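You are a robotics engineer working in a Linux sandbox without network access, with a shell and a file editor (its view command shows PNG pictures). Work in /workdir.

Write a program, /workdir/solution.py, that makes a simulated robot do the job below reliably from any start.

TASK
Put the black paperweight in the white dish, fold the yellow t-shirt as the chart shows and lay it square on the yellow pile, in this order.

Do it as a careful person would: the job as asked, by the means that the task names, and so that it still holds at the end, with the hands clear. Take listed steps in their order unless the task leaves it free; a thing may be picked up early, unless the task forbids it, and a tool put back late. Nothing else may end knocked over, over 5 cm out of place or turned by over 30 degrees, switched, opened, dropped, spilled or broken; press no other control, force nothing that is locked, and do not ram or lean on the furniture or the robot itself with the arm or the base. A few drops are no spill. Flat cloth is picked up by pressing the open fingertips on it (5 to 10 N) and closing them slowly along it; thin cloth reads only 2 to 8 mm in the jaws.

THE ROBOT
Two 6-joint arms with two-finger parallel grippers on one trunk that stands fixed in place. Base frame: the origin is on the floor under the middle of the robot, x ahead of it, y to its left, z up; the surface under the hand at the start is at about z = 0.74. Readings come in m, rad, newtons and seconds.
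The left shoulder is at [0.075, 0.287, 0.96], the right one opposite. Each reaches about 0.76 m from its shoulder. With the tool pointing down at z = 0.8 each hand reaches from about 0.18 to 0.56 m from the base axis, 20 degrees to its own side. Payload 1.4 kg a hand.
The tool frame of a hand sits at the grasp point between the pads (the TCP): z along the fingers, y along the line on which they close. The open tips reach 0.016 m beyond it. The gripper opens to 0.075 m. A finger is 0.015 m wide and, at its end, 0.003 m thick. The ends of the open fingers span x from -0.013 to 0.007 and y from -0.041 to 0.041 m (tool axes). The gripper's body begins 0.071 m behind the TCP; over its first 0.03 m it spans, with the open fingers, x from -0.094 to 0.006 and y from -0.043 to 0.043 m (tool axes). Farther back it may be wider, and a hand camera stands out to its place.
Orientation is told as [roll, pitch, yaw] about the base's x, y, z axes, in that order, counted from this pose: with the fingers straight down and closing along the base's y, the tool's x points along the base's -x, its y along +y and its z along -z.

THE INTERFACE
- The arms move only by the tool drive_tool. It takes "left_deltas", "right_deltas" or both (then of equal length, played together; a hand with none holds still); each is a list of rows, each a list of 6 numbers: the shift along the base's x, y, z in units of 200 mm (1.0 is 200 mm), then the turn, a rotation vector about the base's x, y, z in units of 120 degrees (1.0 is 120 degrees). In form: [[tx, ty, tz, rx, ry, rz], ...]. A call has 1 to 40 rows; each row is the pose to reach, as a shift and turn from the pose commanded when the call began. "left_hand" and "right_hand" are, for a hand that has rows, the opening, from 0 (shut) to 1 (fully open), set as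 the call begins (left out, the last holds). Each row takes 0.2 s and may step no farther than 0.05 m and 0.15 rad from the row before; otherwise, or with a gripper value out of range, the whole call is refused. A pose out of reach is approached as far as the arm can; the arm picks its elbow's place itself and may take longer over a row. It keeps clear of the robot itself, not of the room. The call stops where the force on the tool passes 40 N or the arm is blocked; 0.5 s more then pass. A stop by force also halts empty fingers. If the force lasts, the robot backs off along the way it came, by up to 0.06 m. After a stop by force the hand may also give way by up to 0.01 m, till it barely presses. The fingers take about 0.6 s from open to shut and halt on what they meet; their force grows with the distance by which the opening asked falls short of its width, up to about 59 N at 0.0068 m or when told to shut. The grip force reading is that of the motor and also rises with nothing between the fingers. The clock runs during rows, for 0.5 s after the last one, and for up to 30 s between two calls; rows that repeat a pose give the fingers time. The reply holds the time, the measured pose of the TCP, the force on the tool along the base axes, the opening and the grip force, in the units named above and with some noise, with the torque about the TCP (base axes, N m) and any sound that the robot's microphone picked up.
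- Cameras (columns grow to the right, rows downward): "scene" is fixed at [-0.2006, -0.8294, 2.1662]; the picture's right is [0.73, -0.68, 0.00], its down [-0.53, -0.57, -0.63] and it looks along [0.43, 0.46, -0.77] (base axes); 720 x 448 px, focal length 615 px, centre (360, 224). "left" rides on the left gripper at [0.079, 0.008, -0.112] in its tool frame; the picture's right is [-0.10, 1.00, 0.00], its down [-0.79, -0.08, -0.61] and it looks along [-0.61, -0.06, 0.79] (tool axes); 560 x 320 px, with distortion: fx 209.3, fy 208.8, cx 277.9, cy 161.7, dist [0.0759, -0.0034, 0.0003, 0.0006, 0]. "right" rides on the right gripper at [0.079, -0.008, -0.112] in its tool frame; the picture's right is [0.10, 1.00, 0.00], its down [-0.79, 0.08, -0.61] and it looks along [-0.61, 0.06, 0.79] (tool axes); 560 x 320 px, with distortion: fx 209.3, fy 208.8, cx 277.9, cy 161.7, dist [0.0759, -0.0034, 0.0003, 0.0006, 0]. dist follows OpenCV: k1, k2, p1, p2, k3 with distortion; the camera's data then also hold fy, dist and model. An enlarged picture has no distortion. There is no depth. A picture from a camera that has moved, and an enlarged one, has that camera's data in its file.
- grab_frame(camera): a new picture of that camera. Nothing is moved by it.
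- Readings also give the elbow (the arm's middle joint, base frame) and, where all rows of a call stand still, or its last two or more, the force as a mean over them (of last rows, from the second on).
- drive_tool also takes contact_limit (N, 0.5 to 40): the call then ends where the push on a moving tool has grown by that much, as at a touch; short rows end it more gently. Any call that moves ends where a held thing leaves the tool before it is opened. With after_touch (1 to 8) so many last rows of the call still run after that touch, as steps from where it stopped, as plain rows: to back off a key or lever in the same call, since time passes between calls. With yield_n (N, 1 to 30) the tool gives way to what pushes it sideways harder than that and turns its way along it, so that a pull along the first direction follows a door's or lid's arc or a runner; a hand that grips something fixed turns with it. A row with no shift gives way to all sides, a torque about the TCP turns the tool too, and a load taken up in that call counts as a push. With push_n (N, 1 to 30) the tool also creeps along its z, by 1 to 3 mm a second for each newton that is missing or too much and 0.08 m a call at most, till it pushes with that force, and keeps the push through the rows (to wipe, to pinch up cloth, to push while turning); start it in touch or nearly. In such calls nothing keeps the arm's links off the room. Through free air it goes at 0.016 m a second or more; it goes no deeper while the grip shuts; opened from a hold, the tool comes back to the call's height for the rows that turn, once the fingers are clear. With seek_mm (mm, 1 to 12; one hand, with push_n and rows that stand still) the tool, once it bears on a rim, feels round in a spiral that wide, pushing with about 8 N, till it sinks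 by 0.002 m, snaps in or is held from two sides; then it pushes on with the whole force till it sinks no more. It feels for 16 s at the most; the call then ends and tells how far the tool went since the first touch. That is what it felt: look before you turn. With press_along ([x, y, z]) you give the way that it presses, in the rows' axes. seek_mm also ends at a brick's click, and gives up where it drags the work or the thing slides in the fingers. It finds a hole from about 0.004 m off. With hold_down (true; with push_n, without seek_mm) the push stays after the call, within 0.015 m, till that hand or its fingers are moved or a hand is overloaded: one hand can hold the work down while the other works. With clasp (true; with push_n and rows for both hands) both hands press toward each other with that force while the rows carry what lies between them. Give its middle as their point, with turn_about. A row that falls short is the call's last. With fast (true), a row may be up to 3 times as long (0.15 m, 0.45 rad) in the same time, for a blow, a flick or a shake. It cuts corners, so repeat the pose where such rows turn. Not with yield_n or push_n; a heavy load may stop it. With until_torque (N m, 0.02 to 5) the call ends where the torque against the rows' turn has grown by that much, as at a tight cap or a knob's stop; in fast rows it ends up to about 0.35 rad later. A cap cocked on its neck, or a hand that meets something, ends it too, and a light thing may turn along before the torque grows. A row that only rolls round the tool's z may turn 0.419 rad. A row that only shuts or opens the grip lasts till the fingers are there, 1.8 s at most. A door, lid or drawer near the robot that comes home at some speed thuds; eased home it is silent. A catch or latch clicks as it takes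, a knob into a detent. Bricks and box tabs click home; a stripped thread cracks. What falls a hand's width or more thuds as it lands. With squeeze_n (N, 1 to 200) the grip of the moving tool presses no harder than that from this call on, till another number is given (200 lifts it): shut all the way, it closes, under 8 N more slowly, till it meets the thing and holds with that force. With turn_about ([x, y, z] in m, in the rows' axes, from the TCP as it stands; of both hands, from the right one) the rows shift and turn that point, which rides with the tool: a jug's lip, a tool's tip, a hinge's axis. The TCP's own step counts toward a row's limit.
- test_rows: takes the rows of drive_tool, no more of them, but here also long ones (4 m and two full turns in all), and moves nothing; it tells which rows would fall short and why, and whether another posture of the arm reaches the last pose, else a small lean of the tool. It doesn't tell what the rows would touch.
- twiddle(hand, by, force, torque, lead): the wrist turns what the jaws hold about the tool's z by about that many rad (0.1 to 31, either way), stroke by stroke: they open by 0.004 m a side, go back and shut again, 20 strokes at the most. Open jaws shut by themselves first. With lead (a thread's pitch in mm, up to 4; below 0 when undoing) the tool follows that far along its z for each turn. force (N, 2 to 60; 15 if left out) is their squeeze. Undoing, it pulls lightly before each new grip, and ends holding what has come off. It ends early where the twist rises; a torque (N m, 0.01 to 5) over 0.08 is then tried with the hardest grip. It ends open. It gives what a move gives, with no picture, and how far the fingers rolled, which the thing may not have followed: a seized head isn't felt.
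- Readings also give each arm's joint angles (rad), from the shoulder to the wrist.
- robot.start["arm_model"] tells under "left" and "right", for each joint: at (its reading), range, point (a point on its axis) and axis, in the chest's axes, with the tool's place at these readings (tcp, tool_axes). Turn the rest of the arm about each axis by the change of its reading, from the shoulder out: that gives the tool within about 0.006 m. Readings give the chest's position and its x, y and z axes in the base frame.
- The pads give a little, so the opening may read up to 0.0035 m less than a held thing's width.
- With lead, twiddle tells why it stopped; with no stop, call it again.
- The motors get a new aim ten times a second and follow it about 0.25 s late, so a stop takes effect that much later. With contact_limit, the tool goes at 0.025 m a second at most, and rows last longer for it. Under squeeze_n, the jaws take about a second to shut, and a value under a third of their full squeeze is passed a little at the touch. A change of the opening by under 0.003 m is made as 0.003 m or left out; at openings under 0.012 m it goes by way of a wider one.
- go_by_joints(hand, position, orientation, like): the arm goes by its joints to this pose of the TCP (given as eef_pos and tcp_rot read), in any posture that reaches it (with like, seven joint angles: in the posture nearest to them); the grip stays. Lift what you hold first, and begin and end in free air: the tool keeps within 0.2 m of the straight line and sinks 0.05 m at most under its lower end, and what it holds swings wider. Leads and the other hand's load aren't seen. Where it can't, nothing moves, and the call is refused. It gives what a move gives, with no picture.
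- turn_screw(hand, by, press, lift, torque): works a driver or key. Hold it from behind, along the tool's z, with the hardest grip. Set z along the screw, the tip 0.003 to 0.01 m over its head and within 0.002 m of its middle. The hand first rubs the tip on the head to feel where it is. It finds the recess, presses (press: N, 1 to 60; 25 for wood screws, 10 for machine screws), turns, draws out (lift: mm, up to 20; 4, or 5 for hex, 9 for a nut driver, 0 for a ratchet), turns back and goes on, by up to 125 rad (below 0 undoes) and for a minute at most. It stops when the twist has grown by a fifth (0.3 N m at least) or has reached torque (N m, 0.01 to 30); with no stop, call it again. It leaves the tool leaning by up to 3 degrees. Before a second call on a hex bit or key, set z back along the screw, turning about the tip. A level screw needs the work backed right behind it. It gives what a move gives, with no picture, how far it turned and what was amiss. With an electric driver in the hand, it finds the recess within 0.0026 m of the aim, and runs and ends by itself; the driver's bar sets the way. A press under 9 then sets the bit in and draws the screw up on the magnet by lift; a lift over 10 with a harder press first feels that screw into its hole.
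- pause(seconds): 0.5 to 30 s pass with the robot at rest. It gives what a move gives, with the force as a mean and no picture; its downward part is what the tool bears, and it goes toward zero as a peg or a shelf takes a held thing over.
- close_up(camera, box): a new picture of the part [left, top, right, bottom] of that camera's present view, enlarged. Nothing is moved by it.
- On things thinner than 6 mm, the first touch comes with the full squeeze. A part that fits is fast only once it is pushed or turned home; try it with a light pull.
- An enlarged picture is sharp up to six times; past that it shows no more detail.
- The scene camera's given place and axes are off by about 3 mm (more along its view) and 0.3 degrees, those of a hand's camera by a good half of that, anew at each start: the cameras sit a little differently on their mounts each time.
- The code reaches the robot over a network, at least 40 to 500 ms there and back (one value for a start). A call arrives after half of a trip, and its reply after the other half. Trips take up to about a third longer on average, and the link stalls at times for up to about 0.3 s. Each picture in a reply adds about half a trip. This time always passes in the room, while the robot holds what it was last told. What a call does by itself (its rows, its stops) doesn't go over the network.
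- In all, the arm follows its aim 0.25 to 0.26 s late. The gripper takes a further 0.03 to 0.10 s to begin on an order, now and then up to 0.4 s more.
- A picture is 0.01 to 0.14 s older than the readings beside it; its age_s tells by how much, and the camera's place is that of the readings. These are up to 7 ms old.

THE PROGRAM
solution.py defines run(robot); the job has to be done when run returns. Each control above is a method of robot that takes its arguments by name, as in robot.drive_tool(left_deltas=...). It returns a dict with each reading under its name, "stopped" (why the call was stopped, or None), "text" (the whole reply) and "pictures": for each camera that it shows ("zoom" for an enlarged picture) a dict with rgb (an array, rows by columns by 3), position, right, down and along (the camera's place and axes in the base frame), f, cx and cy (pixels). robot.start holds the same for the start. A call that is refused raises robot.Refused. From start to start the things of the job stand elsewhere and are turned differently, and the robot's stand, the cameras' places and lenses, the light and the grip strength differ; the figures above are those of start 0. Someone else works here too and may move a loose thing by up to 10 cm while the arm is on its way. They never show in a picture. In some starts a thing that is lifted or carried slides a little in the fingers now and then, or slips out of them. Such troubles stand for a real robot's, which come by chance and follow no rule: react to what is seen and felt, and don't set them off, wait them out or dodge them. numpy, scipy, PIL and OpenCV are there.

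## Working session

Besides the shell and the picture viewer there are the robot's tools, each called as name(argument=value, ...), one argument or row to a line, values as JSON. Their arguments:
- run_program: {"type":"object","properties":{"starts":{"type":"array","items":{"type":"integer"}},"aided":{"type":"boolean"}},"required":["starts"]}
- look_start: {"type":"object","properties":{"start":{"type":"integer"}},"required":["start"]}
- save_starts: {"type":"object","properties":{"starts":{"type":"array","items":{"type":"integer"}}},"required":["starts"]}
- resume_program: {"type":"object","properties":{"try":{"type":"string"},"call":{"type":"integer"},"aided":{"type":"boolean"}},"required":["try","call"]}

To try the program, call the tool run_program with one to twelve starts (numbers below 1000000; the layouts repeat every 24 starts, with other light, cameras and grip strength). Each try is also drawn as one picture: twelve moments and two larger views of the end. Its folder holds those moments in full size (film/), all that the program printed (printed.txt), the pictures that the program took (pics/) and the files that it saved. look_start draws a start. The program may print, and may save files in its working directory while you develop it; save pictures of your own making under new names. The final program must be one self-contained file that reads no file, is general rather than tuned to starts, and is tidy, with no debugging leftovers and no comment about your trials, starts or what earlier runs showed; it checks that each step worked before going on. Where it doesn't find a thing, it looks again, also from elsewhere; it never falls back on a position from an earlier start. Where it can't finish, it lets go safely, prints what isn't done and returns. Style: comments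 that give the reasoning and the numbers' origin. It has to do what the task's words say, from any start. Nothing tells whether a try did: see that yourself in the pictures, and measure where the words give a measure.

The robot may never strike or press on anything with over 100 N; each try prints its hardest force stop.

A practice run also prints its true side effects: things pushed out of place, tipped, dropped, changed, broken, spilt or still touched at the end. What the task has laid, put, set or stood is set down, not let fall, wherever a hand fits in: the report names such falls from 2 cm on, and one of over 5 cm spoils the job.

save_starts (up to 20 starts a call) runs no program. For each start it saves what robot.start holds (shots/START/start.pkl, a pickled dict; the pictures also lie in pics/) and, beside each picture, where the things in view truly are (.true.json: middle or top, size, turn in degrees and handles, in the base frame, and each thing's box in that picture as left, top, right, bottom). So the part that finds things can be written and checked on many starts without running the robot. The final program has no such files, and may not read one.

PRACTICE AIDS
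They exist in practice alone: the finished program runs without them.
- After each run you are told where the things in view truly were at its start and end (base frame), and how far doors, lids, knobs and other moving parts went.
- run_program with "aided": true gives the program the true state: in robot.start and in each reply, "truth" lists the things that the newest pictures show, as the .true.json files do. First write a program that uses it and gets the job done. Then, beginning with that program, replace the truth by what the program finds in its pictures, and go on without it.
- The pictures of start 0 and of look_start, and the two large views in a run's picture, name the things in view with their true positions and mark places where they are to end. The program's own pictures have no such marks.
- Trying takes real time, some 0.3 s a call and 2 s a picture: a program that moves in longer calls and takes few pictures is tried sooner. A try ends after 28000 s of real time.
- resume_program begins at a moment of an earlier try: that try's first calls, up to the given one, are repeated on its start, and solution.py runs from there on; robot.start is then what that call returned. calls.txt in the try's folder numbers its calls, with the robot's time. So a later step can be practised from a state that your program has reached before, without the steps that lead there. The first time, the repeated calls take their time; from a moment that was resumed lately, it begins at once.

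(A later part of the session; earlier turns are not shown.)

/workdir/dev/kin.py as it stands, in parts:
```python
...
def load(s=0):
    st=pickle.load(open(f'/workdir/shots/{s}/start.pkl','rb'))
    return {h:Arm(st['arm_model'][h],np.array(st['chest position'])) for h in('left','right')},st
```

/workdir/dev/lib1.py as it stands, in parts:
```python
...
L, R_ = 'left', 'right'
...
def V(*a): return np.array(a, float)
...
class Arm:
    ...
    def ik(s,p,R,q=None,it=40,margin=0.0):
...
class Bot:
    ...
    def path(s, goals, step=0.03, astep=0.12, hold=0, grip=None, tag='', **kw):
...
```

```bash
cd /workdir; ls runs; grep -c '!!' runs/009*/printed.txt; tail -n 30 runs/009_start5/printed.txt | cut -c1-200
```

```text
002_start0
004_start5
005_start5
006_start5
007_start5
008_start24
008_start5
009_start1
009_start24
009_start27
009_start4
009_start5
009_start6
runs/009_start1/printed.txt:1
runs/009_start24/printed.txt:1
runs/009_start27/printed.txt:1
runs/009_start4/printed.txt:1
runs/009_start5/printed.txt:1
runs/009_start6/printed.txt:1
[44] free t=69.6 w=83 l p=[0.3692, 0.2338, 0.8954] e=[ -8.   6. -19.] er=[-0.8  3.7 -0.6] F=[3.6, 0.4, 1.0] o=0.075
[44] free t=69.6 w=83 r p=[0.5711, -0.2149, 0.9438] e=[ 0. -2.  7.] er=[ 0.5 -0.7  0.4] F=[-4.2, -0.8, -0.6] o=0.075
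[45] ab t=71.7 w=85 r p=[0.4003, -0.3883, 0.8797] e=[ 3.  1. -6.] er=[-0.2  1.1 -0.8] F=[3.3, -1.2, -0.1] o=0.0149
[46] ab t=72.9 w=87 r p=[0.3983, -0.4093, 0.8205] e=[ 1. -0.  4.] er=[-0.3 -0.1 -0.2] F=[0.2, -0.1, 0.0] o=0.0149
[47] press 0.76 t=74.7 w=88 r p=[0.4011, -0.4108, 0.784] e=[ 4. -2.  8.] er=[-0.5 -0.9 -0. ] F=[0.3, -0.3, 0.8] o=0.0149
[48] press 0.745 t=76.0 w=90 r p=[0.3993, -0.4102, 0.7692] e=[ 2. -1.  8.] er=[-0.5 -0.8 -0. ] F=[0.4, -0.2, 1.6] o=0.0149
[49] press 0.735 t=77.4 w=91 r p=[0.4004, -0.4106, 0.7598] e=[ 3. -2.  9.] er=[-0.5 -1.  -0. ] F=[0.4, -0.4, 1.9] o=0.0149
[50] press 0.725 t=78.8 w=93 r p=[0.4009, -0.411, 0.7555] e=[ 3. -2. 14.] er=[-0.5 -1.1 -0. ] F=[0.0, -0.3, 5.9] o=0.0149
[51] press 0.715 t=80.1 w=94 r p=[0.4009, -0.4111, 0.755] e=[ 3. -2. 24.] er=[-0.5 -1.1 -0. ] F=[-2.0, 1.9, 12.1] o=0.0149
[52] press 0.705 t=81.5 w=95 r p=[0.4011, -0.4113, 0.7544] e=[ 4. -2. 33.] er=[-0.5 -0.9 -0. ] F=[-2.9, 0.6, 17.4] o=0.0149
[53] press 0.715 t=82.9 w=97 r p=[0.4012, -0.4112, 0.7548] e=[ 4. -2. 24.] er=[-0.5 -0.9 -0. ] F=[-2.2, 1.1, 12.2] o=0.0149
[54] press 0.725 t=84.2 w=99 r p=[0.4011, -0.411, 0.7551] e=[ 4. -2. 14.] er=[-0.5 -0.9 -0. ] F=[0.1, -0.1, 8.5] o=0.0149
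[55] press 0.735 t=85.6 w=100 r p=[0.401, -0.4109, 0.7556] e=[ 4. -2.  5.] er=[-0.4 -0.9 -0. ] F=[1.0, -0.1, 4.0] o=0.0149
[56] press 0.745 t=87.0 w=102 r p=[0.3972, -0.4094, 0.7568] e=[-0. -0. -4.] er=[-0.2 -0.   0. ] F=[1.1, -0.1, -1.0] o=0.0149
[57] press 0.76 t=88.3 w=103 r p=[0.3904, -0.4072, 0.7652] e=[ -7.   2. -11.] er=[ 0.2  1.6 -0. ] F=[0.9, 0.2, -1.1] o=0.0149
[58] press 0.85 t=90.5 w=106 r p=[0.3949, -0.4087, 0.857] e=[-3.  0. -9.] er=[ 0.2  1.5 -0. ] F=[0.7, 0.1, -1.5] o=0.0149
[59] ab t=92.1 w=107 r p=[0.4683, -0.3938, 0.8762] e=[-3. -5. -7.] er=[-0.5  1.7 -0. ] F=[2.8, -1.2, -0.6] o=0.0149
[60] ab t=93.2 w=108 r p=[0.4683, -0.4067, 0.8139] e=[-3.  2.  1.] er=[-0.3  0.4 -0.4] F=[-0.6, 0.1, 1.3] o=0.0149
[61] press 0.76 t=95.0 w=110 r p=[0.4738, -0.4088, 0.7822] e=[3. 0. 9.] er=[-0.6 -0.7 -0.3] F=[0.6, 0.3, 0.6] o=0.0149
[62] press 0.745 t=96.4 w=112 r p=[0.4744, -0.4089, 0.7671] e=[3. 0. 9.] er=[-0.6 -0.6 -0.3] F=[0.3, 0.7, 1.5] o=0.0149
[63] press 0.735 t=97.8 w=113 r p=[0.4762, -0.4092, 0.758] e=[ 5. -0. 10.] er=[-0.6 -0.8 -0.2] F=[0.3, 0.4, 1.9] o=0.0149
[64] press 0.725 t=99.1 w=114 r p=[0.4771, -0.4097, 0.7549] e=[ 6. -1. 17.] er=[-0.6 -1.1 -0.2] F=[-2.9, -0.4, 9.3] o=0.0149
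[65] press 0.715 t=100.5 w=116 r p=[0.477, -0.41, 0.7544] e=[ 6. -1. 26.] er=[-0.5 -1.1 -0.2] F=[-6.8, 1.9, 14.8] o=0.0149
[66] press 0.705 t=101.9 w=118 r p=[0.4771, -0.4098, 0.7539] e=[ 6. -1. 36.] er=[-0.2 -1.2 -0.3] F=[-9.2, 1.3, 21.4] o=0.0149
[67] press 0.715 t=103.2 w=119 r p=[0.4771, -0.4099, 0.7544] e=[ 6. -1. 26.] er=[-0.1 -1.2 -0.2] F=[-7.7, 1.4, 17.9] o=0.0149
[68] press 0.725 t=104.6 w=120 r p=[0.4771, -0.4101, 0.7549] e=[ 6. -1. 17.] er=[-0.  -1.3 -0.2] F=[-5.1, 1.7, 11.5] o=0.0149
[69] press 0.735 t=106.0 w=121 r p=[0.4773, -0.4097, 0.7555] e=[ 6. -1.  7.] er=[-0.  -1.3 -0.2] F=[0.1, 0.5, 5.8] o=0.0149
[70] press 0.745 t=107.3 w=123 r p=[0.4772, -0.4097, 0.7561] e=[ 6. -1. -2.] er=[-0.  -1.3 -0.2] F=[1.5, 0.7, -0.6] o=0.0149
[71] press 0.76 t=108.7 w=124 r p=[0.4681, -0.4067, 0.7641] e=[-3.  2. -9.] er=[ 0.5  0.7 -0.2] F=[1.1, -0.4, -1.4] o=0.0149
[72] press 0.85 t=110.9 w=125 r p=[0.4668, -0.4056, 0.851] e=[ -4.   3. -12.] er=[ 0.6  1.2 -0.1] F=[-0.5, 0.4, -2.4] o=0.0149
```

```bash
cd /workdir; ls; ls dev runs; cat dev/lib1.py
```

```text
dev
pics
runs
shots
solution.py
start0
dev:
e1.py
e2.py
e3.py
e4.py
e5.py
kin.py
lib0.py
lib1.py
rect.py
sheet.py

runs:
002_start0
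004_start5
005_start5
006_start5
007_start5
008_start24
008_start5
009_start1
009_start24
009_start27
009_start4
009_start5
009_start6
import time, json
import numpy as np, cv2
from scipy.spatial.transform import Rotation as Rot
np.set_printoptions(precision=4, suppress=True, linewidth=170)
R0 = np.diag([-1., 1., -1.])
BASE = {'left': np.array([0.06, 0.3]), 'right': np.array([0.06, -0.3])}
L, R_ = 'left', 'right'
TZ = 0.74
def Rz(d): return Rot.from_euler('z', d, degrees=True).as_matrix()
def Ry(d): return Rot.from_euler('y', d, degrees=True).as_matrix()
def Rx(d): return Rot.from_euler('x', d, degrees=True).as_matrix()
def ori(yaw, tilt=0, roll=0): return Rz(yaw) @ Rx(roll) @ Ry(-tilt) @ R0
def azim(h, p): return np.degrees(np.arctan2(p[1]-BASE[h][1], p[0]-BASE[h][0]))
def V(*a): return np.array(a, float)
def rv(A, B): return Rot.from_matrix(A@B.T).as_rotvec()
def rod(ax, a):
    K=np.array([[0,-ax[2],ax[1]],[ax[2],0,-ax[0]],[-ax[1],ax[0],0]]); return np.eye(3)+np.sin(a)*K+(1-np.cos(a))*K@K
class Arm:
    def __init__(s,m,chest):
        k=[0,1,3,4,5,6]
        s.at=np.array(m['at'])[k]; s.rng=np.array(m['range'])[k]
        s.pt=np.array(m['point'])[k]+chest; s.ax=np.array(m['axis'])[k]; s.ax/=np.linalg.norm(s.ax,axis=1)[:,None]
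        s.tcp=np.array(m['tcp'])+chest; s.R=np.array(m['tool_axes']).T
    def fk(s,q,full=False):
        R=np.eye(3);t=np.zeros(3);P=[];A=[]
        for i in range(6):
            P.append(R@s.pt[i]+t);A.append(R@s.ax[i])
            Ri=rod(s.ax[i],q[i]-s.at[i])
            t=t+R@(s.pt[i]-Ri@s.pt[i]);R=R@Ri
        if full: return R@s.tcp+t,R@s.R,np.array(P),np.array(A)
        return R@s.tcp+t,R@s.R
    def ik(s,p,R,q=None,it=40,margin=0.0):
        q=s.at.copy() if q is None else np.array(q)
        lo=s.rng[:,0]+margin; hi=s.rng[:,1]-margin
        for _ in range(it):
            pp,RR,P,A=s.fk(q,True)
            e=np.r_[p-pp,0.3*rv(R,RR)]
            if np.abs(e).max()<2e-4:break
            J=np.r_[np.cross(A,pp-P).T,0.3*A.T]
            dq=J.T@np.linalg.solve(J@J.T+1e-4*np.eye(6),e)
            q=np.clip(q+dq*min(1,0.4/np.abs(dq).max()),lo,hi)
        return q,np.linalg.norm(e)
class Bot:
    def __init__(s, robot):
        s.r = robot; s.st = dict(robot.start); s.t0 = time.time(); s.n=0
        s.cmd = {h: s.pose(h) for h in (L,R_)}
        am = robot.start.get('arm_model') or ARM_MODEL
        s.arm = {h: Arm(am[h], V(0,0,0.96)) for h in (L,R_)}
        s.cam = robot.start.get('pictures',{}).get('scene'); s.data=[]
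    def pose(s, h):
        return np.array(s.st[h+'_eef_pos']), Rot.from_euler('xyz', s.st[h+'_tcp_rot']).as_matrix() @ R0
    def call(s, name, **kw):
        r = getattr(s.r, name)(**kw); s.st.update(r); s.n+=1
        return r
    def log(s, tag, hs=('left','right')):
        st=s.st
        for h in hs:
            print(f"[{s.n}] {tag} t={st['time']:.1f} w={time.time()-s.t0:.0f} {h[0]} p={st[h+'_eef_pos']} e={((s.pose(h)[0]-s.cmd[h][0])*1000).round()} er={np.degrees(rv(s.pose(h)[1],s.cmd[h][1])).round(1)} F={st[h+'_wrist_force']} o={st[h+'_opening']}"+(f" stop={st['stopped']}" if st['stopped'] else ''))
        for l in st['text'].split('\n'):
            if 'reach' in l or ':' not in l or 'sound' in l or 'hear' in l: print('      !!', l)
    def tilt(s, h, p, yaw, lo=0, hi=50, roll=0):
        """least tilt from lo on that reaches p with some margin"""
        d = np.r_[p[:2]-BASE[h],0]; d=d/np.linalg.norm(d)
        for t in np.arange(lo, hi+0.1, 2.5):
            q,e = s.arm[h].ik(p+0.008*d, ori(yaw,t,roll), margin=0.05)
            if e<1e-3: return t
        print('   no tilt reaches', h, p, yaw); return hi
    def path(s, goals, step=0.03, astep=0.12, hold=0, grip=None, tag='', **kw):
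        hs = list(goals); rows = {h: [] for h in hs}
        prev = dict(s.cmd)
        for i in range(len(goals[hs[0]])):
            n = 1
            for h in hs:
                p, R = goals[h][i]
                n = max(n, int(np.ceil(np.linalg.norm(p-prev[h][0])/step)), int(np.ceil(np.linalg.norm(rv(R,prev[h][1]))/astep)))
            for h in hs:
                p, R = goals[h][i]; w = rv(R,prev[h][1])
                for k in range(1, n+1):
                    rows[h].append((prev[h][0]+(p-prev[h][0])*k/n, Rot.from_rotvec(w*k/n).as_matrix()@prev[h][1]))
                prev[h] = (p, R)
        for h in hs: rows[h] += [rows[h][-1]]*hold
        N = len(rows[hs[0]])
        for a in range(0, N, 40):
            args = dict(kw)
            for h in hs:
                args[h+'_deltas'] = [list(map(float,np.r_[(p-s.cmd[h][0])/0.2, rv(R,s.cmd[h][1])/np.radians(120)])) for p, R in rows[h][a:a+40]]
                s.cmd[h] = rows[h][min(a+39, N-1)]
                if grip is not None and a == 0:
                    g = grip.get(h) if isinstance(grip, dict) else grip
                    if g is not None: args[h+'_hand'] = g
            r = s.call('drive_tool', **args)
            if r['stopped']: break
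        s.log(tag, hs)
        for h in hs:
            if r['stopped'] or (h+' hand out of reach') in r['text']: s.cmd[h]=s.pose(h)
            if 'push_n' in kw:
                ax = np.array(kw.get('press_along', s.cmd[h][1][:,2]),float)
                s.cmd[h]=(s.cmd[h][0]+ax*((s.pose(h)[0]-s.cmd[h][0])@ax+0.008), s.cmd[h][1])
        return r
    def go(s, goals, **kw): return s.path({h: [g] for h, g in goals.items()}, **kw)
    def still(s, hs, n=3, **kw): return s.go({h: s.cmd[h] for h in hs}, hold=n-1, **kw)
    def shift(s, hs, d, **kw):
        return s.go({h: (s.cmd[h][0]+np.array(d[h] if isinstance(d,dict) else d), s.cmd[h][1]) for h in hs}, **kw)
    def truth(s, name):
        return [o for o in s.st['truth'] if o['name'] == name][0]
    def zoom(s, p, half=0.15):
        if s.cam is None: s.cam = s.call('grab_frame',camera='scene')['pictures']['scene']
        c = s.cam
        d = np.array(p)-c['position']; z = d@c['along']
        u = c['cx']+c['f']*(d@c['right'])/z; v = c['cy']+c['f']*(d@c['down'])/z; w = c['f']*half/z
        return s.call('close_up', camera='scene', box=[int(max(0,u-w*1.6)), int(max(0,v-w)), int(min(720,u+w*1.6)), int(min(448,v+w))])
    def pic(s, cam): return s.call('grab_frame', camera=cam)['pictures'][cam]
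def tipoff(R):
    """TCP relative to the fingertips' lowest line"""
    return -R@V(-0.003,0,0.016)
def at(p, R): return (np.array(p,float)+tipoff(R), R)
class Shirt:
    def __init__(s, T):
        c=np.array(T['own_corners']); s.o=(c[0]+c[1])/2; s.o[2]=TZ
        s.v=(c[1]-c[0]); s.v[2]=0; s.v/=np.linalg.norm(s.v); s.u=V(s.v[1],-s.v[0],0); s.yaw=np.degrees(np.arctan2(s.u[1],s.u[0]))
    def __call__(s,u,v,z=0): return s.o+u*s.u+v*s.v+V(0,0,z)
ARM_MODEL={'left': {'at': [0.73042, 0.20787, 0.0, 1.53135, 1.39975, 1.56382, 0.71716], 'range': [[-2.58309, 3.01942], [-1.53589, 2.05949], [0.0, 0.0], [0.03491, 3.05433], [-1.53589, 1.53589], [0.03491, 3.10669], [-2.05949, 2.05949]], 'point': [[0.06, 0.3, -0.0409], [0.0749, 0.2866, 0.0], [0.0749, 0.2866, 0.0], [0.1155, 0.2503, 0.2583], [0.3029, 0.0824, 0.2764], [0.3325, 0.0559, 0.2025], [0.3029, 0.082, 0.1671]], 'axis': [[0.0, 0.0, -1.0], [0.6672, 0.7448, 0.0], [0.0, 0.0, 0.0], [0.6672, 0.7448, 0.0], [0.6672, 0.7448, 0.0], [0.7448, -0.6672, 0.0026], [0.0027, 0.0069, 1.0]], 'slides': [False, False, False, False, False, False, False], 'tcp': [0.2586, 0.0817, 0.0362], 'tool_axes': [[-0.9999, 0.0134, 0.0026], [0.0134, 0.9999, -0.0069], [-0.0027, -0.0069, -1.0]]}, 'right': {'at': [0.29095, 0.24993, 0.0, 1.66173, 1.2322, 1.5591, 0.28414], 'range': [[-2.58309, 3.01942], [-1.53589, 2.05949], [0.0, 0.0], [0.03491, 3.05433], [-1.53589, 1.53589], [0.03491, 3.10669], [-2.05949, 2.05949]], 'point': [[0.06, -0.3, -0.0409], [0.0792, -0.2942, 0.0], [0.0792, -0.2942, 0.0], [0.1417, -0.2755, 0.2558], [0.3821, -0.2035, 0.2304], [0.4198, -0.1922, 0.1563], [0.3818, -0.2032, 0.1211]], 'axis': [[0.0, 0.0, 1.0], [-0.2869, 0.958, 0.0], [0.0, 0.0, 0.0], [-0.2869, 0.958, 0.0], [-0.2869, 0.958, 0.0], [-0.958, -0.2869, 0.0023], [-0.0055, 0.0105, -0.9999]], 'slides':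 [False, False, False, False, False, False, False], 'tcp': [0.3371, -0.2021, -0.0096], 'tool_axes': [[-1.0, -0.0069, 0.0054], [-0.0069, 0.9999, 0.0106], [-0.0055, 0.0105, -0.9999]]}}
```

```bash
cd /workdir; cat dev/e4.py; cat dev/e5.py; cat dev/rect.py; cat dev/sheet.py; cat dev/kin.py; nproc; free -g
```

```text
def pinch(b, goals, opening=0.4, force=7):
    hs=list(goals)
    b.go({h:(p+V(0,0,0.05),R) for h,(p,R) in goals.items()},grip=opening,tag='above',step=0.04)
    b.go({h:(p+V(0,0,0.006),R) for h,(p,R) in goals.items()},tag='low',step=0.02)
    b.still(hs,n=5,push_n=force,press_along=[0,0,-1],tag='push')
    b.still(hs,n=3,push_n=force,press_along=[0,0,-1],grip=0,squeeze_n=30,tag='pinch')
def side(b,S,sg,fold=0.088):
    g={R_:(0.04,sg*0.148), L:(0.305,sg*0.213)}
    yaw={R_:70 if sg>0 else 60, L:S.yaw+(15 if sg>0 else -31)}
    def pose(h,th,lift=0):
        u,v=g[h]; r=abs(v)-fold
        p=S(u,sg*(fold+r*np.cos(th)),0.002+0.7*r*np.sin(th)+0.022*min(1,th/0.8)+lift)
        t=b.tilt(h,p+V(0,0,0.014),yaw[h],lo=10,hi=47)
        return at(p,ori(yaw[h],t))
    pinch(b,{h:pose(h,0) for h in g})
    b.zoom(S(0.22,0),0.2); b.pic(L); b.pic(R_)
    b.path({h:[pose(h,th) for th in np.radians([20,45,70,90])] for h in g},tag='half',step=0.025)
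    b.zoom(S(0.22,0),0.2)
    b.path({h:[pose(h,th) for th in np.radians([110,135,160,180])] for h in g},tag='over',step=0.025)
    b.zoom(S(0.22,0),0.2); b.pic(L); b.pic(R_)
    b.still(list(g),n=2,grip=0.5,tag='open')
    b.go({h:pose(h,np.pi,0.07) for h in g},tag='up')
    b.zoom(S(0.22,0),0.2)
    b.go({L:(V(0.4,0.3,0.95),ori(0,15)),R_:(V(0.3,-0.05,0.95),ori(45,15))},tag='away',step=0.045)
    b.zoom(S(0.22,0),0.2); b.pic(L); b.pic(R_)
    print(b.truth('yellow t-shirt'))
def run(robot):
    b = Bot(robot)
    S = Shirt(b.truth('yellow t-shirt'))
    b.go({L:(V(0.5,0.15,0.93),ori(-20,30)),R_:(V(0.3,-0.1,0.93),ori(45,10))},tag='ready',step=0.045)
    side(b,S,-1)
    side(b,S,+1)
def rec(b,tag):
    for h in (L,R_):
        st=b.st
        b.data.append(dict(tag=tag,h=h,cp=list(b.cmd[h][0]),cR=b.cmd[h][1].tolist(),q=st[h+'_joint angles'],p=st[h+'_eef_pos'],r=st[h+'_tcp_rot'],F=st.get(h+'_mean force'),F1=st[h+'_wrist_force'],T=st[h+'_wrist_torque'],text=st['text'] if ('reach' in st['text'] or st['stopped']) else '',t=st['time']))
def run(robot):
    b = Bot(robot)
    rng=np.random.default_rng(1)
    for i in range(26):
        g={}
        for h,sg in ((L,1),(R_,-1)):
            p=V(rng.uniform(0.3,0.58),sg*rng.uniform(0.14,0.3),rng.uniform(0.87,0.95))
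            yaw=azim(h,p)+rng.uniform(-50,50)
            if h==L: yaw=min(yaw,30)
            else: yaw=max(yaw,-30)
            t=b.tilt(h,p,yaw,lo=rng.uniform(0,25))
            g[h]=(p,ori(yaw,t,rng.uniform(-10,10)))
        b.go(g,step=0.04,hold=3,tag='free'); rec(b,'free')
        if i%3==0: b.pic(L); b.pic(R_)
    # press on bare table, right arm, right of the pile
    S=Shirt(b.truth('yellow t-shirt')); P=b.truth('folded yellow t-shirt')['centre']
    y=P[1]-0.15
    for x,t in ((S.o[0]+0.12,0),(S.o[0]+0.2,25)):
        b.go({R_:at(V(x,y+0.02,0.87),ori(0,t))},grip=0.2,step=0.04,hold=1,tag='ab'); rec(b,'free')
        b.go({R_:at(V(x,y,0.8),ori(0,t))},step=0.04,hold=1,tag='ab'); rec(b,'free')
        for z in (0.76,0.745,0.735,0.725,0.715,0.705,0.715,0.725,0.735,0.745,0.76,0.85):
            b.go({R_:at(V(x,y,z),ori(0,t))},step=0.02,hold=3,tag=f'press {z}'); rec(b,'press')
    json.dump(dict(data=b.data,model=robot.start['arm_model']),open('cal.json','w'))
import numpy as np,cv2,json
def project(c,P):
    d=np.asarray(P,float)-np.array(c['position']); z=d@np.array(c['along'])
    x=d@np.array(c['right'])/z; y=d@np.array(c['down'])/z
    if c.get('dist') is not None:
        k1,k2,p1,p2,k3=c['dist']; r2=x*x+y*y; f=1+k1*r2+k2*r2*r2+k3*r2**3
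        bad=r2>4
        x,y=x*f+2*p1*x*y+p2*(r2+2*x*x),y*f+p1*(r2+2*y*y)+2*p2*x*y
        x=np.where(bad,1e3,x)
    x=np.where(z>0,x,1e3)
    return np.stack([c['cx']+c['f']*x,c['cy']+c.get('fy',c['f'])*y],-1)
def topview(c,rgb,x0=0.1,x1=0.8,y0=-0.5,y1=0.5,z=0.742,res=0.001,grid=True):
    X,Y=np.meshgrid(np.arange(x1,x0,-res),np.arange(y1,y0,-res),indexing='ij')
    uv=project(c,np.stack([X,Y,np.full_like(X,z)],-1)).astype(np.float32)-0.5
    im=cv2.remap(rgb,uv[...,0],uv[...,1],cv2.INTER_LINEAR)
    if grid:
        o=im.copy()
        for x in np.arange(np.ceil(x0*20)/20,x1,0.05):
            r=int(round((x1-x)/res)); cv2.line(o,(0,r),(im.shape[1],r),(255,255,255),1)
        for y in np.arange(np.ceil(y0*20)/20,y1,0.05):
            r=int(round((y1-y)/res)); cv2.line(o,(r,0),(r,im.shape[0]),(255,255,255),1)
        im=cv2.addWeighted(im,0.75,o,0.25,0)
        for x in np.arange(np.ceil(x0*20)/20,x1,0.05): cv2.putText(im,f'{x:.2f}',(0,int(round((x1-x)/res))),0,0.4,(255,255,0),1)
        for y in np.arange(np.ceil(y0*20)/20,y1,0.05): cv2.putText(im,f'{y:.2f}',(int(round((y1-y)/res)),10),0,0.4,(255,255,0),1)
    return im
def loadpic(f):
    return json.load(open(f[:-4]+'.json')),cv2.imread(f)
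import sys,glob,cv2,numpy as np,os
def last(): return sorted(glob.glob('/workdir/runs/*'))[-1]
args=sys.argv[1:]
d=[x for x in sorted(glob.glob('/workdir/runs/*')) if os.path.basename(x).startswith(args[0])][-1] if args and args[0]!='-' else last()
pat=args[1] if len(args)>1 else 'pics/*.png'
a=int(args[2]) if len(args)>2 else 0; b=int(args[3]) if len(args)>3 else 999
W=int(args[4]) if len(args)>4 else 560
fs=[f for f in sorted(glob.glob(d+'/'+pat)) if not os.path.basename(f).startswith('000_')][a:b]
ims=[]
H=int(W*448/720)
for f in fs:
    im=cv2.imread(f); s=min(W/im.shape[1],H/im.shape[0]); im=cv2.resize(im,None,fx=s,fy=s,interpolation=cv2.INTER_AREA)
    o=np.zeros((H,W,3),np.uint8); o[:im.shape[0],:im.shape[1]]=im[:H,:W]
    cv2.putText(o,os.path.basename(f)[:-4],(3,14),0,0.5,(255,255,255),3);cv2.putText(o,os.path.basename(f)[:-4],(3,14),0,0.5,(0,0,200),1); ims.append(o)
n=max(1,1700//W)
while len(ims)%n: ims.append(np.zeros((H,W,3),np.uint8))
cv2.imwrite('/tmp/sheet.png',np.vstack([np.hstack(ims[i:i+n]) for i in range(0,len(ims),n)]))
print(d,len(fs))
import numpy as np, pickle
from scipy.spatial.transform import Rotation as Rot
R0=np.diag([-1.,1.,-1.])
def rpy(r,p,y,deg=True): return Rot.from_euler('xyz',[r,p,y],degrees=deg).as_matrix()@R0
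class Arm:
    def __init__(s,m,chest):
        k=[0,1,3,4,5,6]
        s.at=np.array(m['at'])[k]; s.rng=np.array(m['range'])[k]
        s.pt=np.array(m['point'])[k]+chest; s.ax=np.array(m['axis'])[k]; s.ax/=np.linalg.norm(s.ax,axis=1)[:,None]
        s.tcp=np.array(m['tcp'])+chest; s.R=np.array(m['tool_axes']).T
    def fk(s,q,full=False):
        R=np.eye(3);t=np.zeros(3);P=[];A=[]
        for i in range(6):
            P.append(R@s.pt[i]+t);A.append(R@s.ax[i])
            Ri=Rot.from_rotvec(s.ax[i]*(q[i]-s.at[i])).as_matrix()
            t=t+R@(s.pt[i]-Ri@s.pt[i]);R=R@Ri
        if full: return R@s.tcp+t,R@s.R,np.array(P),np.array(A)
        return R@s.tcp+t,R@s.R
    def ik(s,p,R,q=None,it=60):
        q=s.at.copy() if q is None else np.array(q)
        for _ in range(it):
            pp,RR,P,A=s.fk(q,True)
            e=np.r_[p-pp,0.3*Rot.from_matrix(R@RR.T).as_rotvec()]
            if np.abs(e).max()<1e-4:break
            J=np.r_[np.cross(A,pp-P).T,0.3*A.T]
            dq=J.T@np.linalg.solve(J@J.T+1e-4*np.eye(6),e)
            q=np.clip(q+dq*min(1,0.4/np.abs(dq).max()),s.rng[:,0],s.rng[:,1])
        return q,np.linalg.norm(e)
def load(s=0):
    st=pickle.load(open(f'/workdir/shots/{s}/start.pkl','rb'))
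    return {h:Arm(st['arm_model'][h],np.array(st['chest position'])) for h in('left','right')},st
2
               total        used        free      shared  buff/cache   available
Mem:               3           0           3           0           0           3
Swap:              0           0           0
```

```bash
cd /workdir; cat > dev/fitcal.py <<'E'
import json,glob,numpy as np,sys
sys.path.insert(0,'dev')
from lib1 import *
for s in (1,4,5,6,24,27):
    d=json.load(open(f'runs/009_start{s}/cal.json'))
    for h in (L,R_):
        A=Arm(d['model'][h],V(0,0,0.96))
        prev=None; rows=[]
        for e in d['data']:
            if e['h']!=h or e['tag']!='free': continue
            q=np.array(e['q'])[[0,1,3,4,5,6]]
            qc,err=A.ik(np.array(e['cp']),np.array(e['cR']),q)
            if prev is not None and not e['text'] and err<1e-3 and np.abs(qc-prev).max()>0.01:
                rows.append(np.r_[q-qc,qc-prev])
            prev=qc
        r=np.array(rows)
        out=[]
        for j in range(6):
            m=np.abs(r[:,6+j])>0.06
            X=np.c_[np.ones(m.sum()),np.sign(r[m,6+j])]
            c=np.linalg.lstsq(X,r[m,j],rcond=None)[0]
            out.append('%5.1f %5.1f ±%.1f'%(c[0]*1e3,c[1]*1e3,np.std(r[m,j]-X@c)*1e3))
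        print(s,h[0],' | '.join(out))
E
python3 dev/fitcal.py; python3 - <<'E'
import json,numpy as np
np.set_printoptions(precision=4,suppress=True,linewidth=170)
d=json.load(open('/workdir/runs/009_start5/cal.json'))
for e in d['data']:
    if e['h']=='right' and e['tag']=='press': print(np.array(e['cp']),np.array(e['p']),e['F'],e['F1'])
E
```

```text
1 l   0.5  -1.7 ±5.7 |   0.9 -24.8 ±15.0 |   9.0 -14.1 ±20.4 |  11.3 -23.4 ±42.4 |  -4.2  -3.5 ±25.7 |   2.1 -14.5 ±16.5
1 r   2.0  -3.0 ±3.0 |   1.0 -19.9 ±9.0 |   2.4 -16.6 ±13.3 |   1.3 -13.0 ±9.7 |   1.3 -11.4 ±2.8 |   1.3  -9.2 ±3.7
4 l  -0.9  -4.1 ±2.4 |  -0.8 -19.6 ±5.4 |   3.4 -12.5 ±4.8 |   1.8 -11.9 ±12.4 |  -1.8  -8.0 ±8.2 |   0.4 -11.8 ±2.9
4 r   0.3  -5.4 ±2.5 |   2.8 -16.8 ±11.7 |  -0.0  -9.2 ±14.1 |   3.2  -8.7 ±9.3 |   0.6 -12.2 ±2.4 |   0.1 -11.4 ±2.7
5 l  -0.3  -3.3 ±4.2 |  -0.4 -20.5 ±11.0 |   8.3  -4.1 ±19.1 |  -7.6  -8.1 ±10.4 |  -1.2  -8.8 ±9.7 |  -0.8 -13.9 ±5.2
5 r   0.7  -4.0 ±4.4 |   1.9 -17.7 ±9.0 |  -2.1  -8.4 ±19.4 |   4.3  -6.1 ±9.2 |   0.3  -9.2 ±2.6 |   0.4  -8.6 ±4.2
6 l   0.6  -2.4 ±4.0 | -10.3 -25.5 ±13.8 |  24.7 -21.6 ±19.5 | -14.4  -8.5 ±15.8 |  -1.9  -9.8 ±5.9 |  -1.1  -9.9 ±3.7
6 r   0.2  -3.4 ±4.1 |   0.4 -19.8 ±8.0 |   2.2 -12.6 ±12.9 |   0.9  -8.8 ±8.4 |   0.9 -10.9 ±2.7 |   0.9 -11.8 ±5.2
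24 l   5.9  -3.8 ±9.1 |  -2.6 -20.7 ±12.1 |  14.6 -14.5 ±20.3 |   6.9 -12.2 ±20.4 |  16.7 -12.7 ±19.3 |  14.7  -8.9 ±15.7
24 r  -0.4  -3.0 ±2.0 |  -2.2 -20.2 ±7.2 |   5.0 -14.2 ±7.8 |  -2.1 -11.6 ±5.8 |  -0.0 -12.4 ±1.6 |  -1.4 -11.6 ±3.0
27 l  -1.2  -5.5 ±3.9 |  -3.1 -22.0 ±7.3 |  10.1 -14.3 ±11.1 |  -4.7  -9.5 ±9.1 |  -1.2  -9.4 ±5.7 |  -1.9  -9.9 ±5.6
27 r   0.5  -4.4 ±3.3 |   2.9 -19.6 ±9.9 |  -1.6 -10.9 ±21.3 |   0.7 -11.6 ±9.3 |  -0.4 -10.3 ±2.6 |   0.4 -10.9 ±3.8
[ 0.3975 -0.409   0.776 ] [ 0.4011 -0.4108  0.784 ] [0.34, 0.37, 1.02] [0.3, -0.3, 0.8]
[ 0.3975 -0.409   0.761 ] [ 0.3993 -0.4102  0.7692] [0.17, 0.33, 1.29] [0.4, -0.2, 1.6]
[ 0.3975 -0.409   0.751 ] [ 0.4004 -0.4106  0.7598] [0.1, 0.53, 1.41] [0.4, -0.4, 1.9]
[ 0.3975 -0.409   0.741 ] [ 0.4009 -0.411   0.7555] [0.06, 0.18, 5.16] [0.0, -0.3, 5.9]
[ 0.3975 -0.409   0.731 ] [ 0.4009 -0.4111  0.755 ] [-2.16, 0.41, 10.88] [-2.0, 1.9, 12.1]
[ 0.3975 -0.409   0.721 ] [ 0.4011 -0.4113  0.7544] [-2.81, 1.1, 17.09] [-2.9, 0.6, 17.4]
[ 0.3975 -0.409   0.731 ] [ 0.4012 -0.4112  0.7548] [-2.1, 1.12, 13.05] [-2.2, 1.1, 12.2]
[ 0.3975 -0.409   0.741 ] [ 0.4011 -0.411   0.7551] [-0.55, 0.62, 8.65] [0.1, -0.1, 8.5]
[ 0.3975 -0.409   0.751 ] [ 0.401  -0.4109  0.7556] [0.71, 0.11, 4.61] [1.0, -0.1, 4.0]
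[ 0.3975 -0.409   0.761 ] [ 0.3972 -0.4094  0.7568] [0.81, -0.27, 0.07] [1.1, -0.1, -1.0]
[ 0.3975 -0.409   0.776 ] [ 0.3904 -0.4072  0.7652] [0.3, -0.1, -1.29] [0.9, 0.2, -1.1]
[ 0.3975 -0.409   0.866 ] [ 0.3949 -0.4087  0.857 ] [-0.13, 0.01, -1.34] [0.7, 0.1, -1.5]
[ 0.471  -0.409   0.7732] [ 0.4738 -0.4088  0.7822] [0.28, 0.22, 1.09] [0.6, 0.3, 0.6]
[ 0.471  -0.409   0.7582] [ 0.4744 -0.4089  0.7671] [0.27, -0.38, 1.35] [0.3, 0.7, 1.5]
[ 0.471  -0.409   0.7482] [ 0.4762 -0.4092  0.758 ] [0.02, 0.08, 1.46] [0.3, 0.4, 1.9]
[ 0.471  -0.409   0.7382] [ 0.4771 -0.4097  0.7549] [-2.32, 0.34, 8.38] [-2.9, -0.4, 9.3]
[ 0.471  -0.409   0.7282] [ 0.477  -0.41    0.7544] [-6.46, 1.07, 15.01] [-6.8, 1.9, 14.8]
[ 0.471  -0.409   0.7182] [ 0.4771 -0.4098  0.7539] [-8.99, 1.53, 21.27] [-9.2, 1.3, 21.4]
[ 0.471  -0.409   0.7282] [ 0.4771 -0.4099  0.7544] [-7.76, 1.53, 18.56] [-7.7, 1.4, 17.9]
[ 0.471  -0.409   0.7382] [ 0.4771 -0.4101  0.7549] [-4.33, 0.83, 12.47] [-5.1, 1.7, 11.5]
[ 0.471  -0.409   0.7482] [ 0.4773 -0.4097  0.7555] [-0.59, 0.26, 6.38] [0.1, 0.5, 5.8]
[ 0.471  -0.409   0.7582] [ 0.4772 -0.4097  0.7561] [1.58, -0.09, -0.17] [1.5, 0.7, -0.6]
[ 0.471  -0.409   0.7732] [ 0.4681 -0.4067  0.7641] [1.45, -0.05, -1.99] [1.1, -0.4, -1.4]
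[ 0.471  -0.409   0.8632] [ 0.4668 -0.4056  0.851 ] [-0.21, -0.09, -1.36] [-0.5, 0.4, -2.4]
```

View /workdir/start0/pics/000_scene.png

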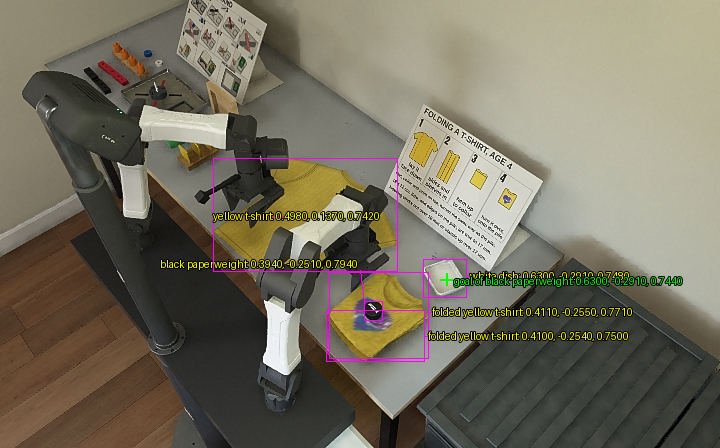

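```bash
cd /workdir; python3 dev/sheet.py 008_start24 'pics/*zoom.png' 0 12 560; ls runs/008_start24 runs/008_start24/pics | head -80
```

```text
/workdir/runs/008_start24 10
runs/008_start24:
calls.txt
film
film.png
pics
printed.txt
solution.py

runs/008_start24/pics:
000_left.json
000_left.png
000_right.json
000_right.png
000_scene.json
000_scene.png
008_zoom.json
008_zoom.png
009_left.json
009_left.png
010_right.json
010_right.png
012_zoom.json
012_zoom.png
015_zoom.json
015_zoom.png
016_left.json
016_left.png
017_right.json
017_right.png
020_zoom.json
020_zoom.png
023_zoom.json
023_zoom.png
024_left.json
024_left.png
025_right.json
025_right.png
031_zoom.json
031_zoom.png
032_left.json
032_left.png
033_right.json
033_right.png
036_zoom.json
036_zoom.png
038_zoom.json
038_zoom.png
039_left.json
039_left.png
040_right.json
040_right.png
044_zoom.json
044_zoom.png
046_zoom.json
046_zoom.png
047_left.json
047_left.png
048_right.json
048_right.png
```

View /tmp/sheet.png

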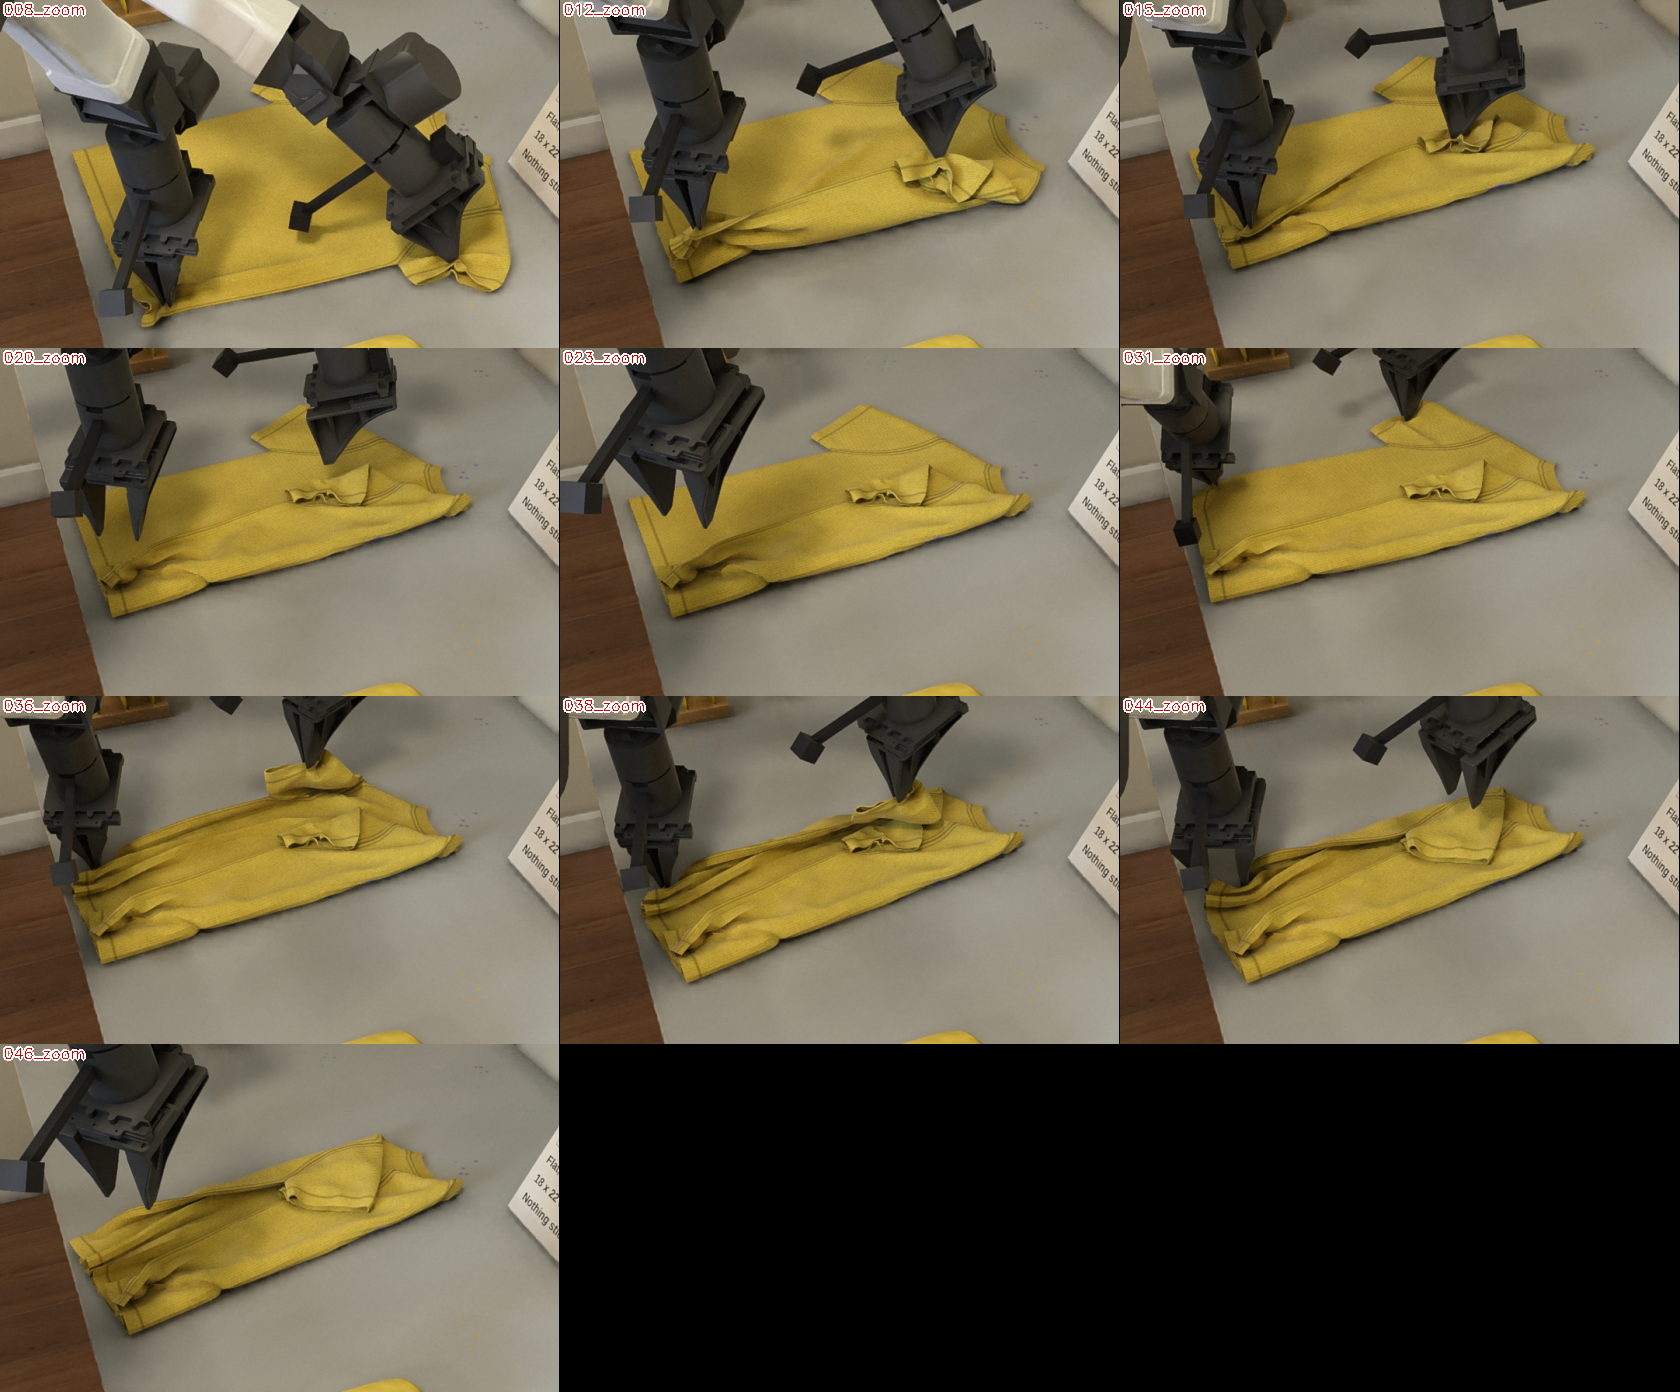

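```bash
cd /workdir; python3 dev/sheet.py 009_start5 'pics/*.png' 0 18 420; cat runs/009_start5/pics/002_left.json; python3 -c "
import json
for o in json.load(open('/workdir/shots/5/pics/000_scene.true.json')): print(o)
" | cut -c1-900 | grep -i -E "shirt|dish|paperw"
```

```text
/workdir/runs/009_start5 18
{"position": [0.3512, 0.2528, 0.9877], "right": [-0.4233, 0.9059, -0.0147], "down": [0.64, 0.3104, 0.703], "along": [0.6414, 0.2881, -0.7111], "f": 209.3, "cx": 277.9, "cy": 161.7, "fy": 208.8, "dist": [0.0759, -0.0034, 0.0003, 0.0006, 0], "model": "radial", "age_s": 0.036}
```

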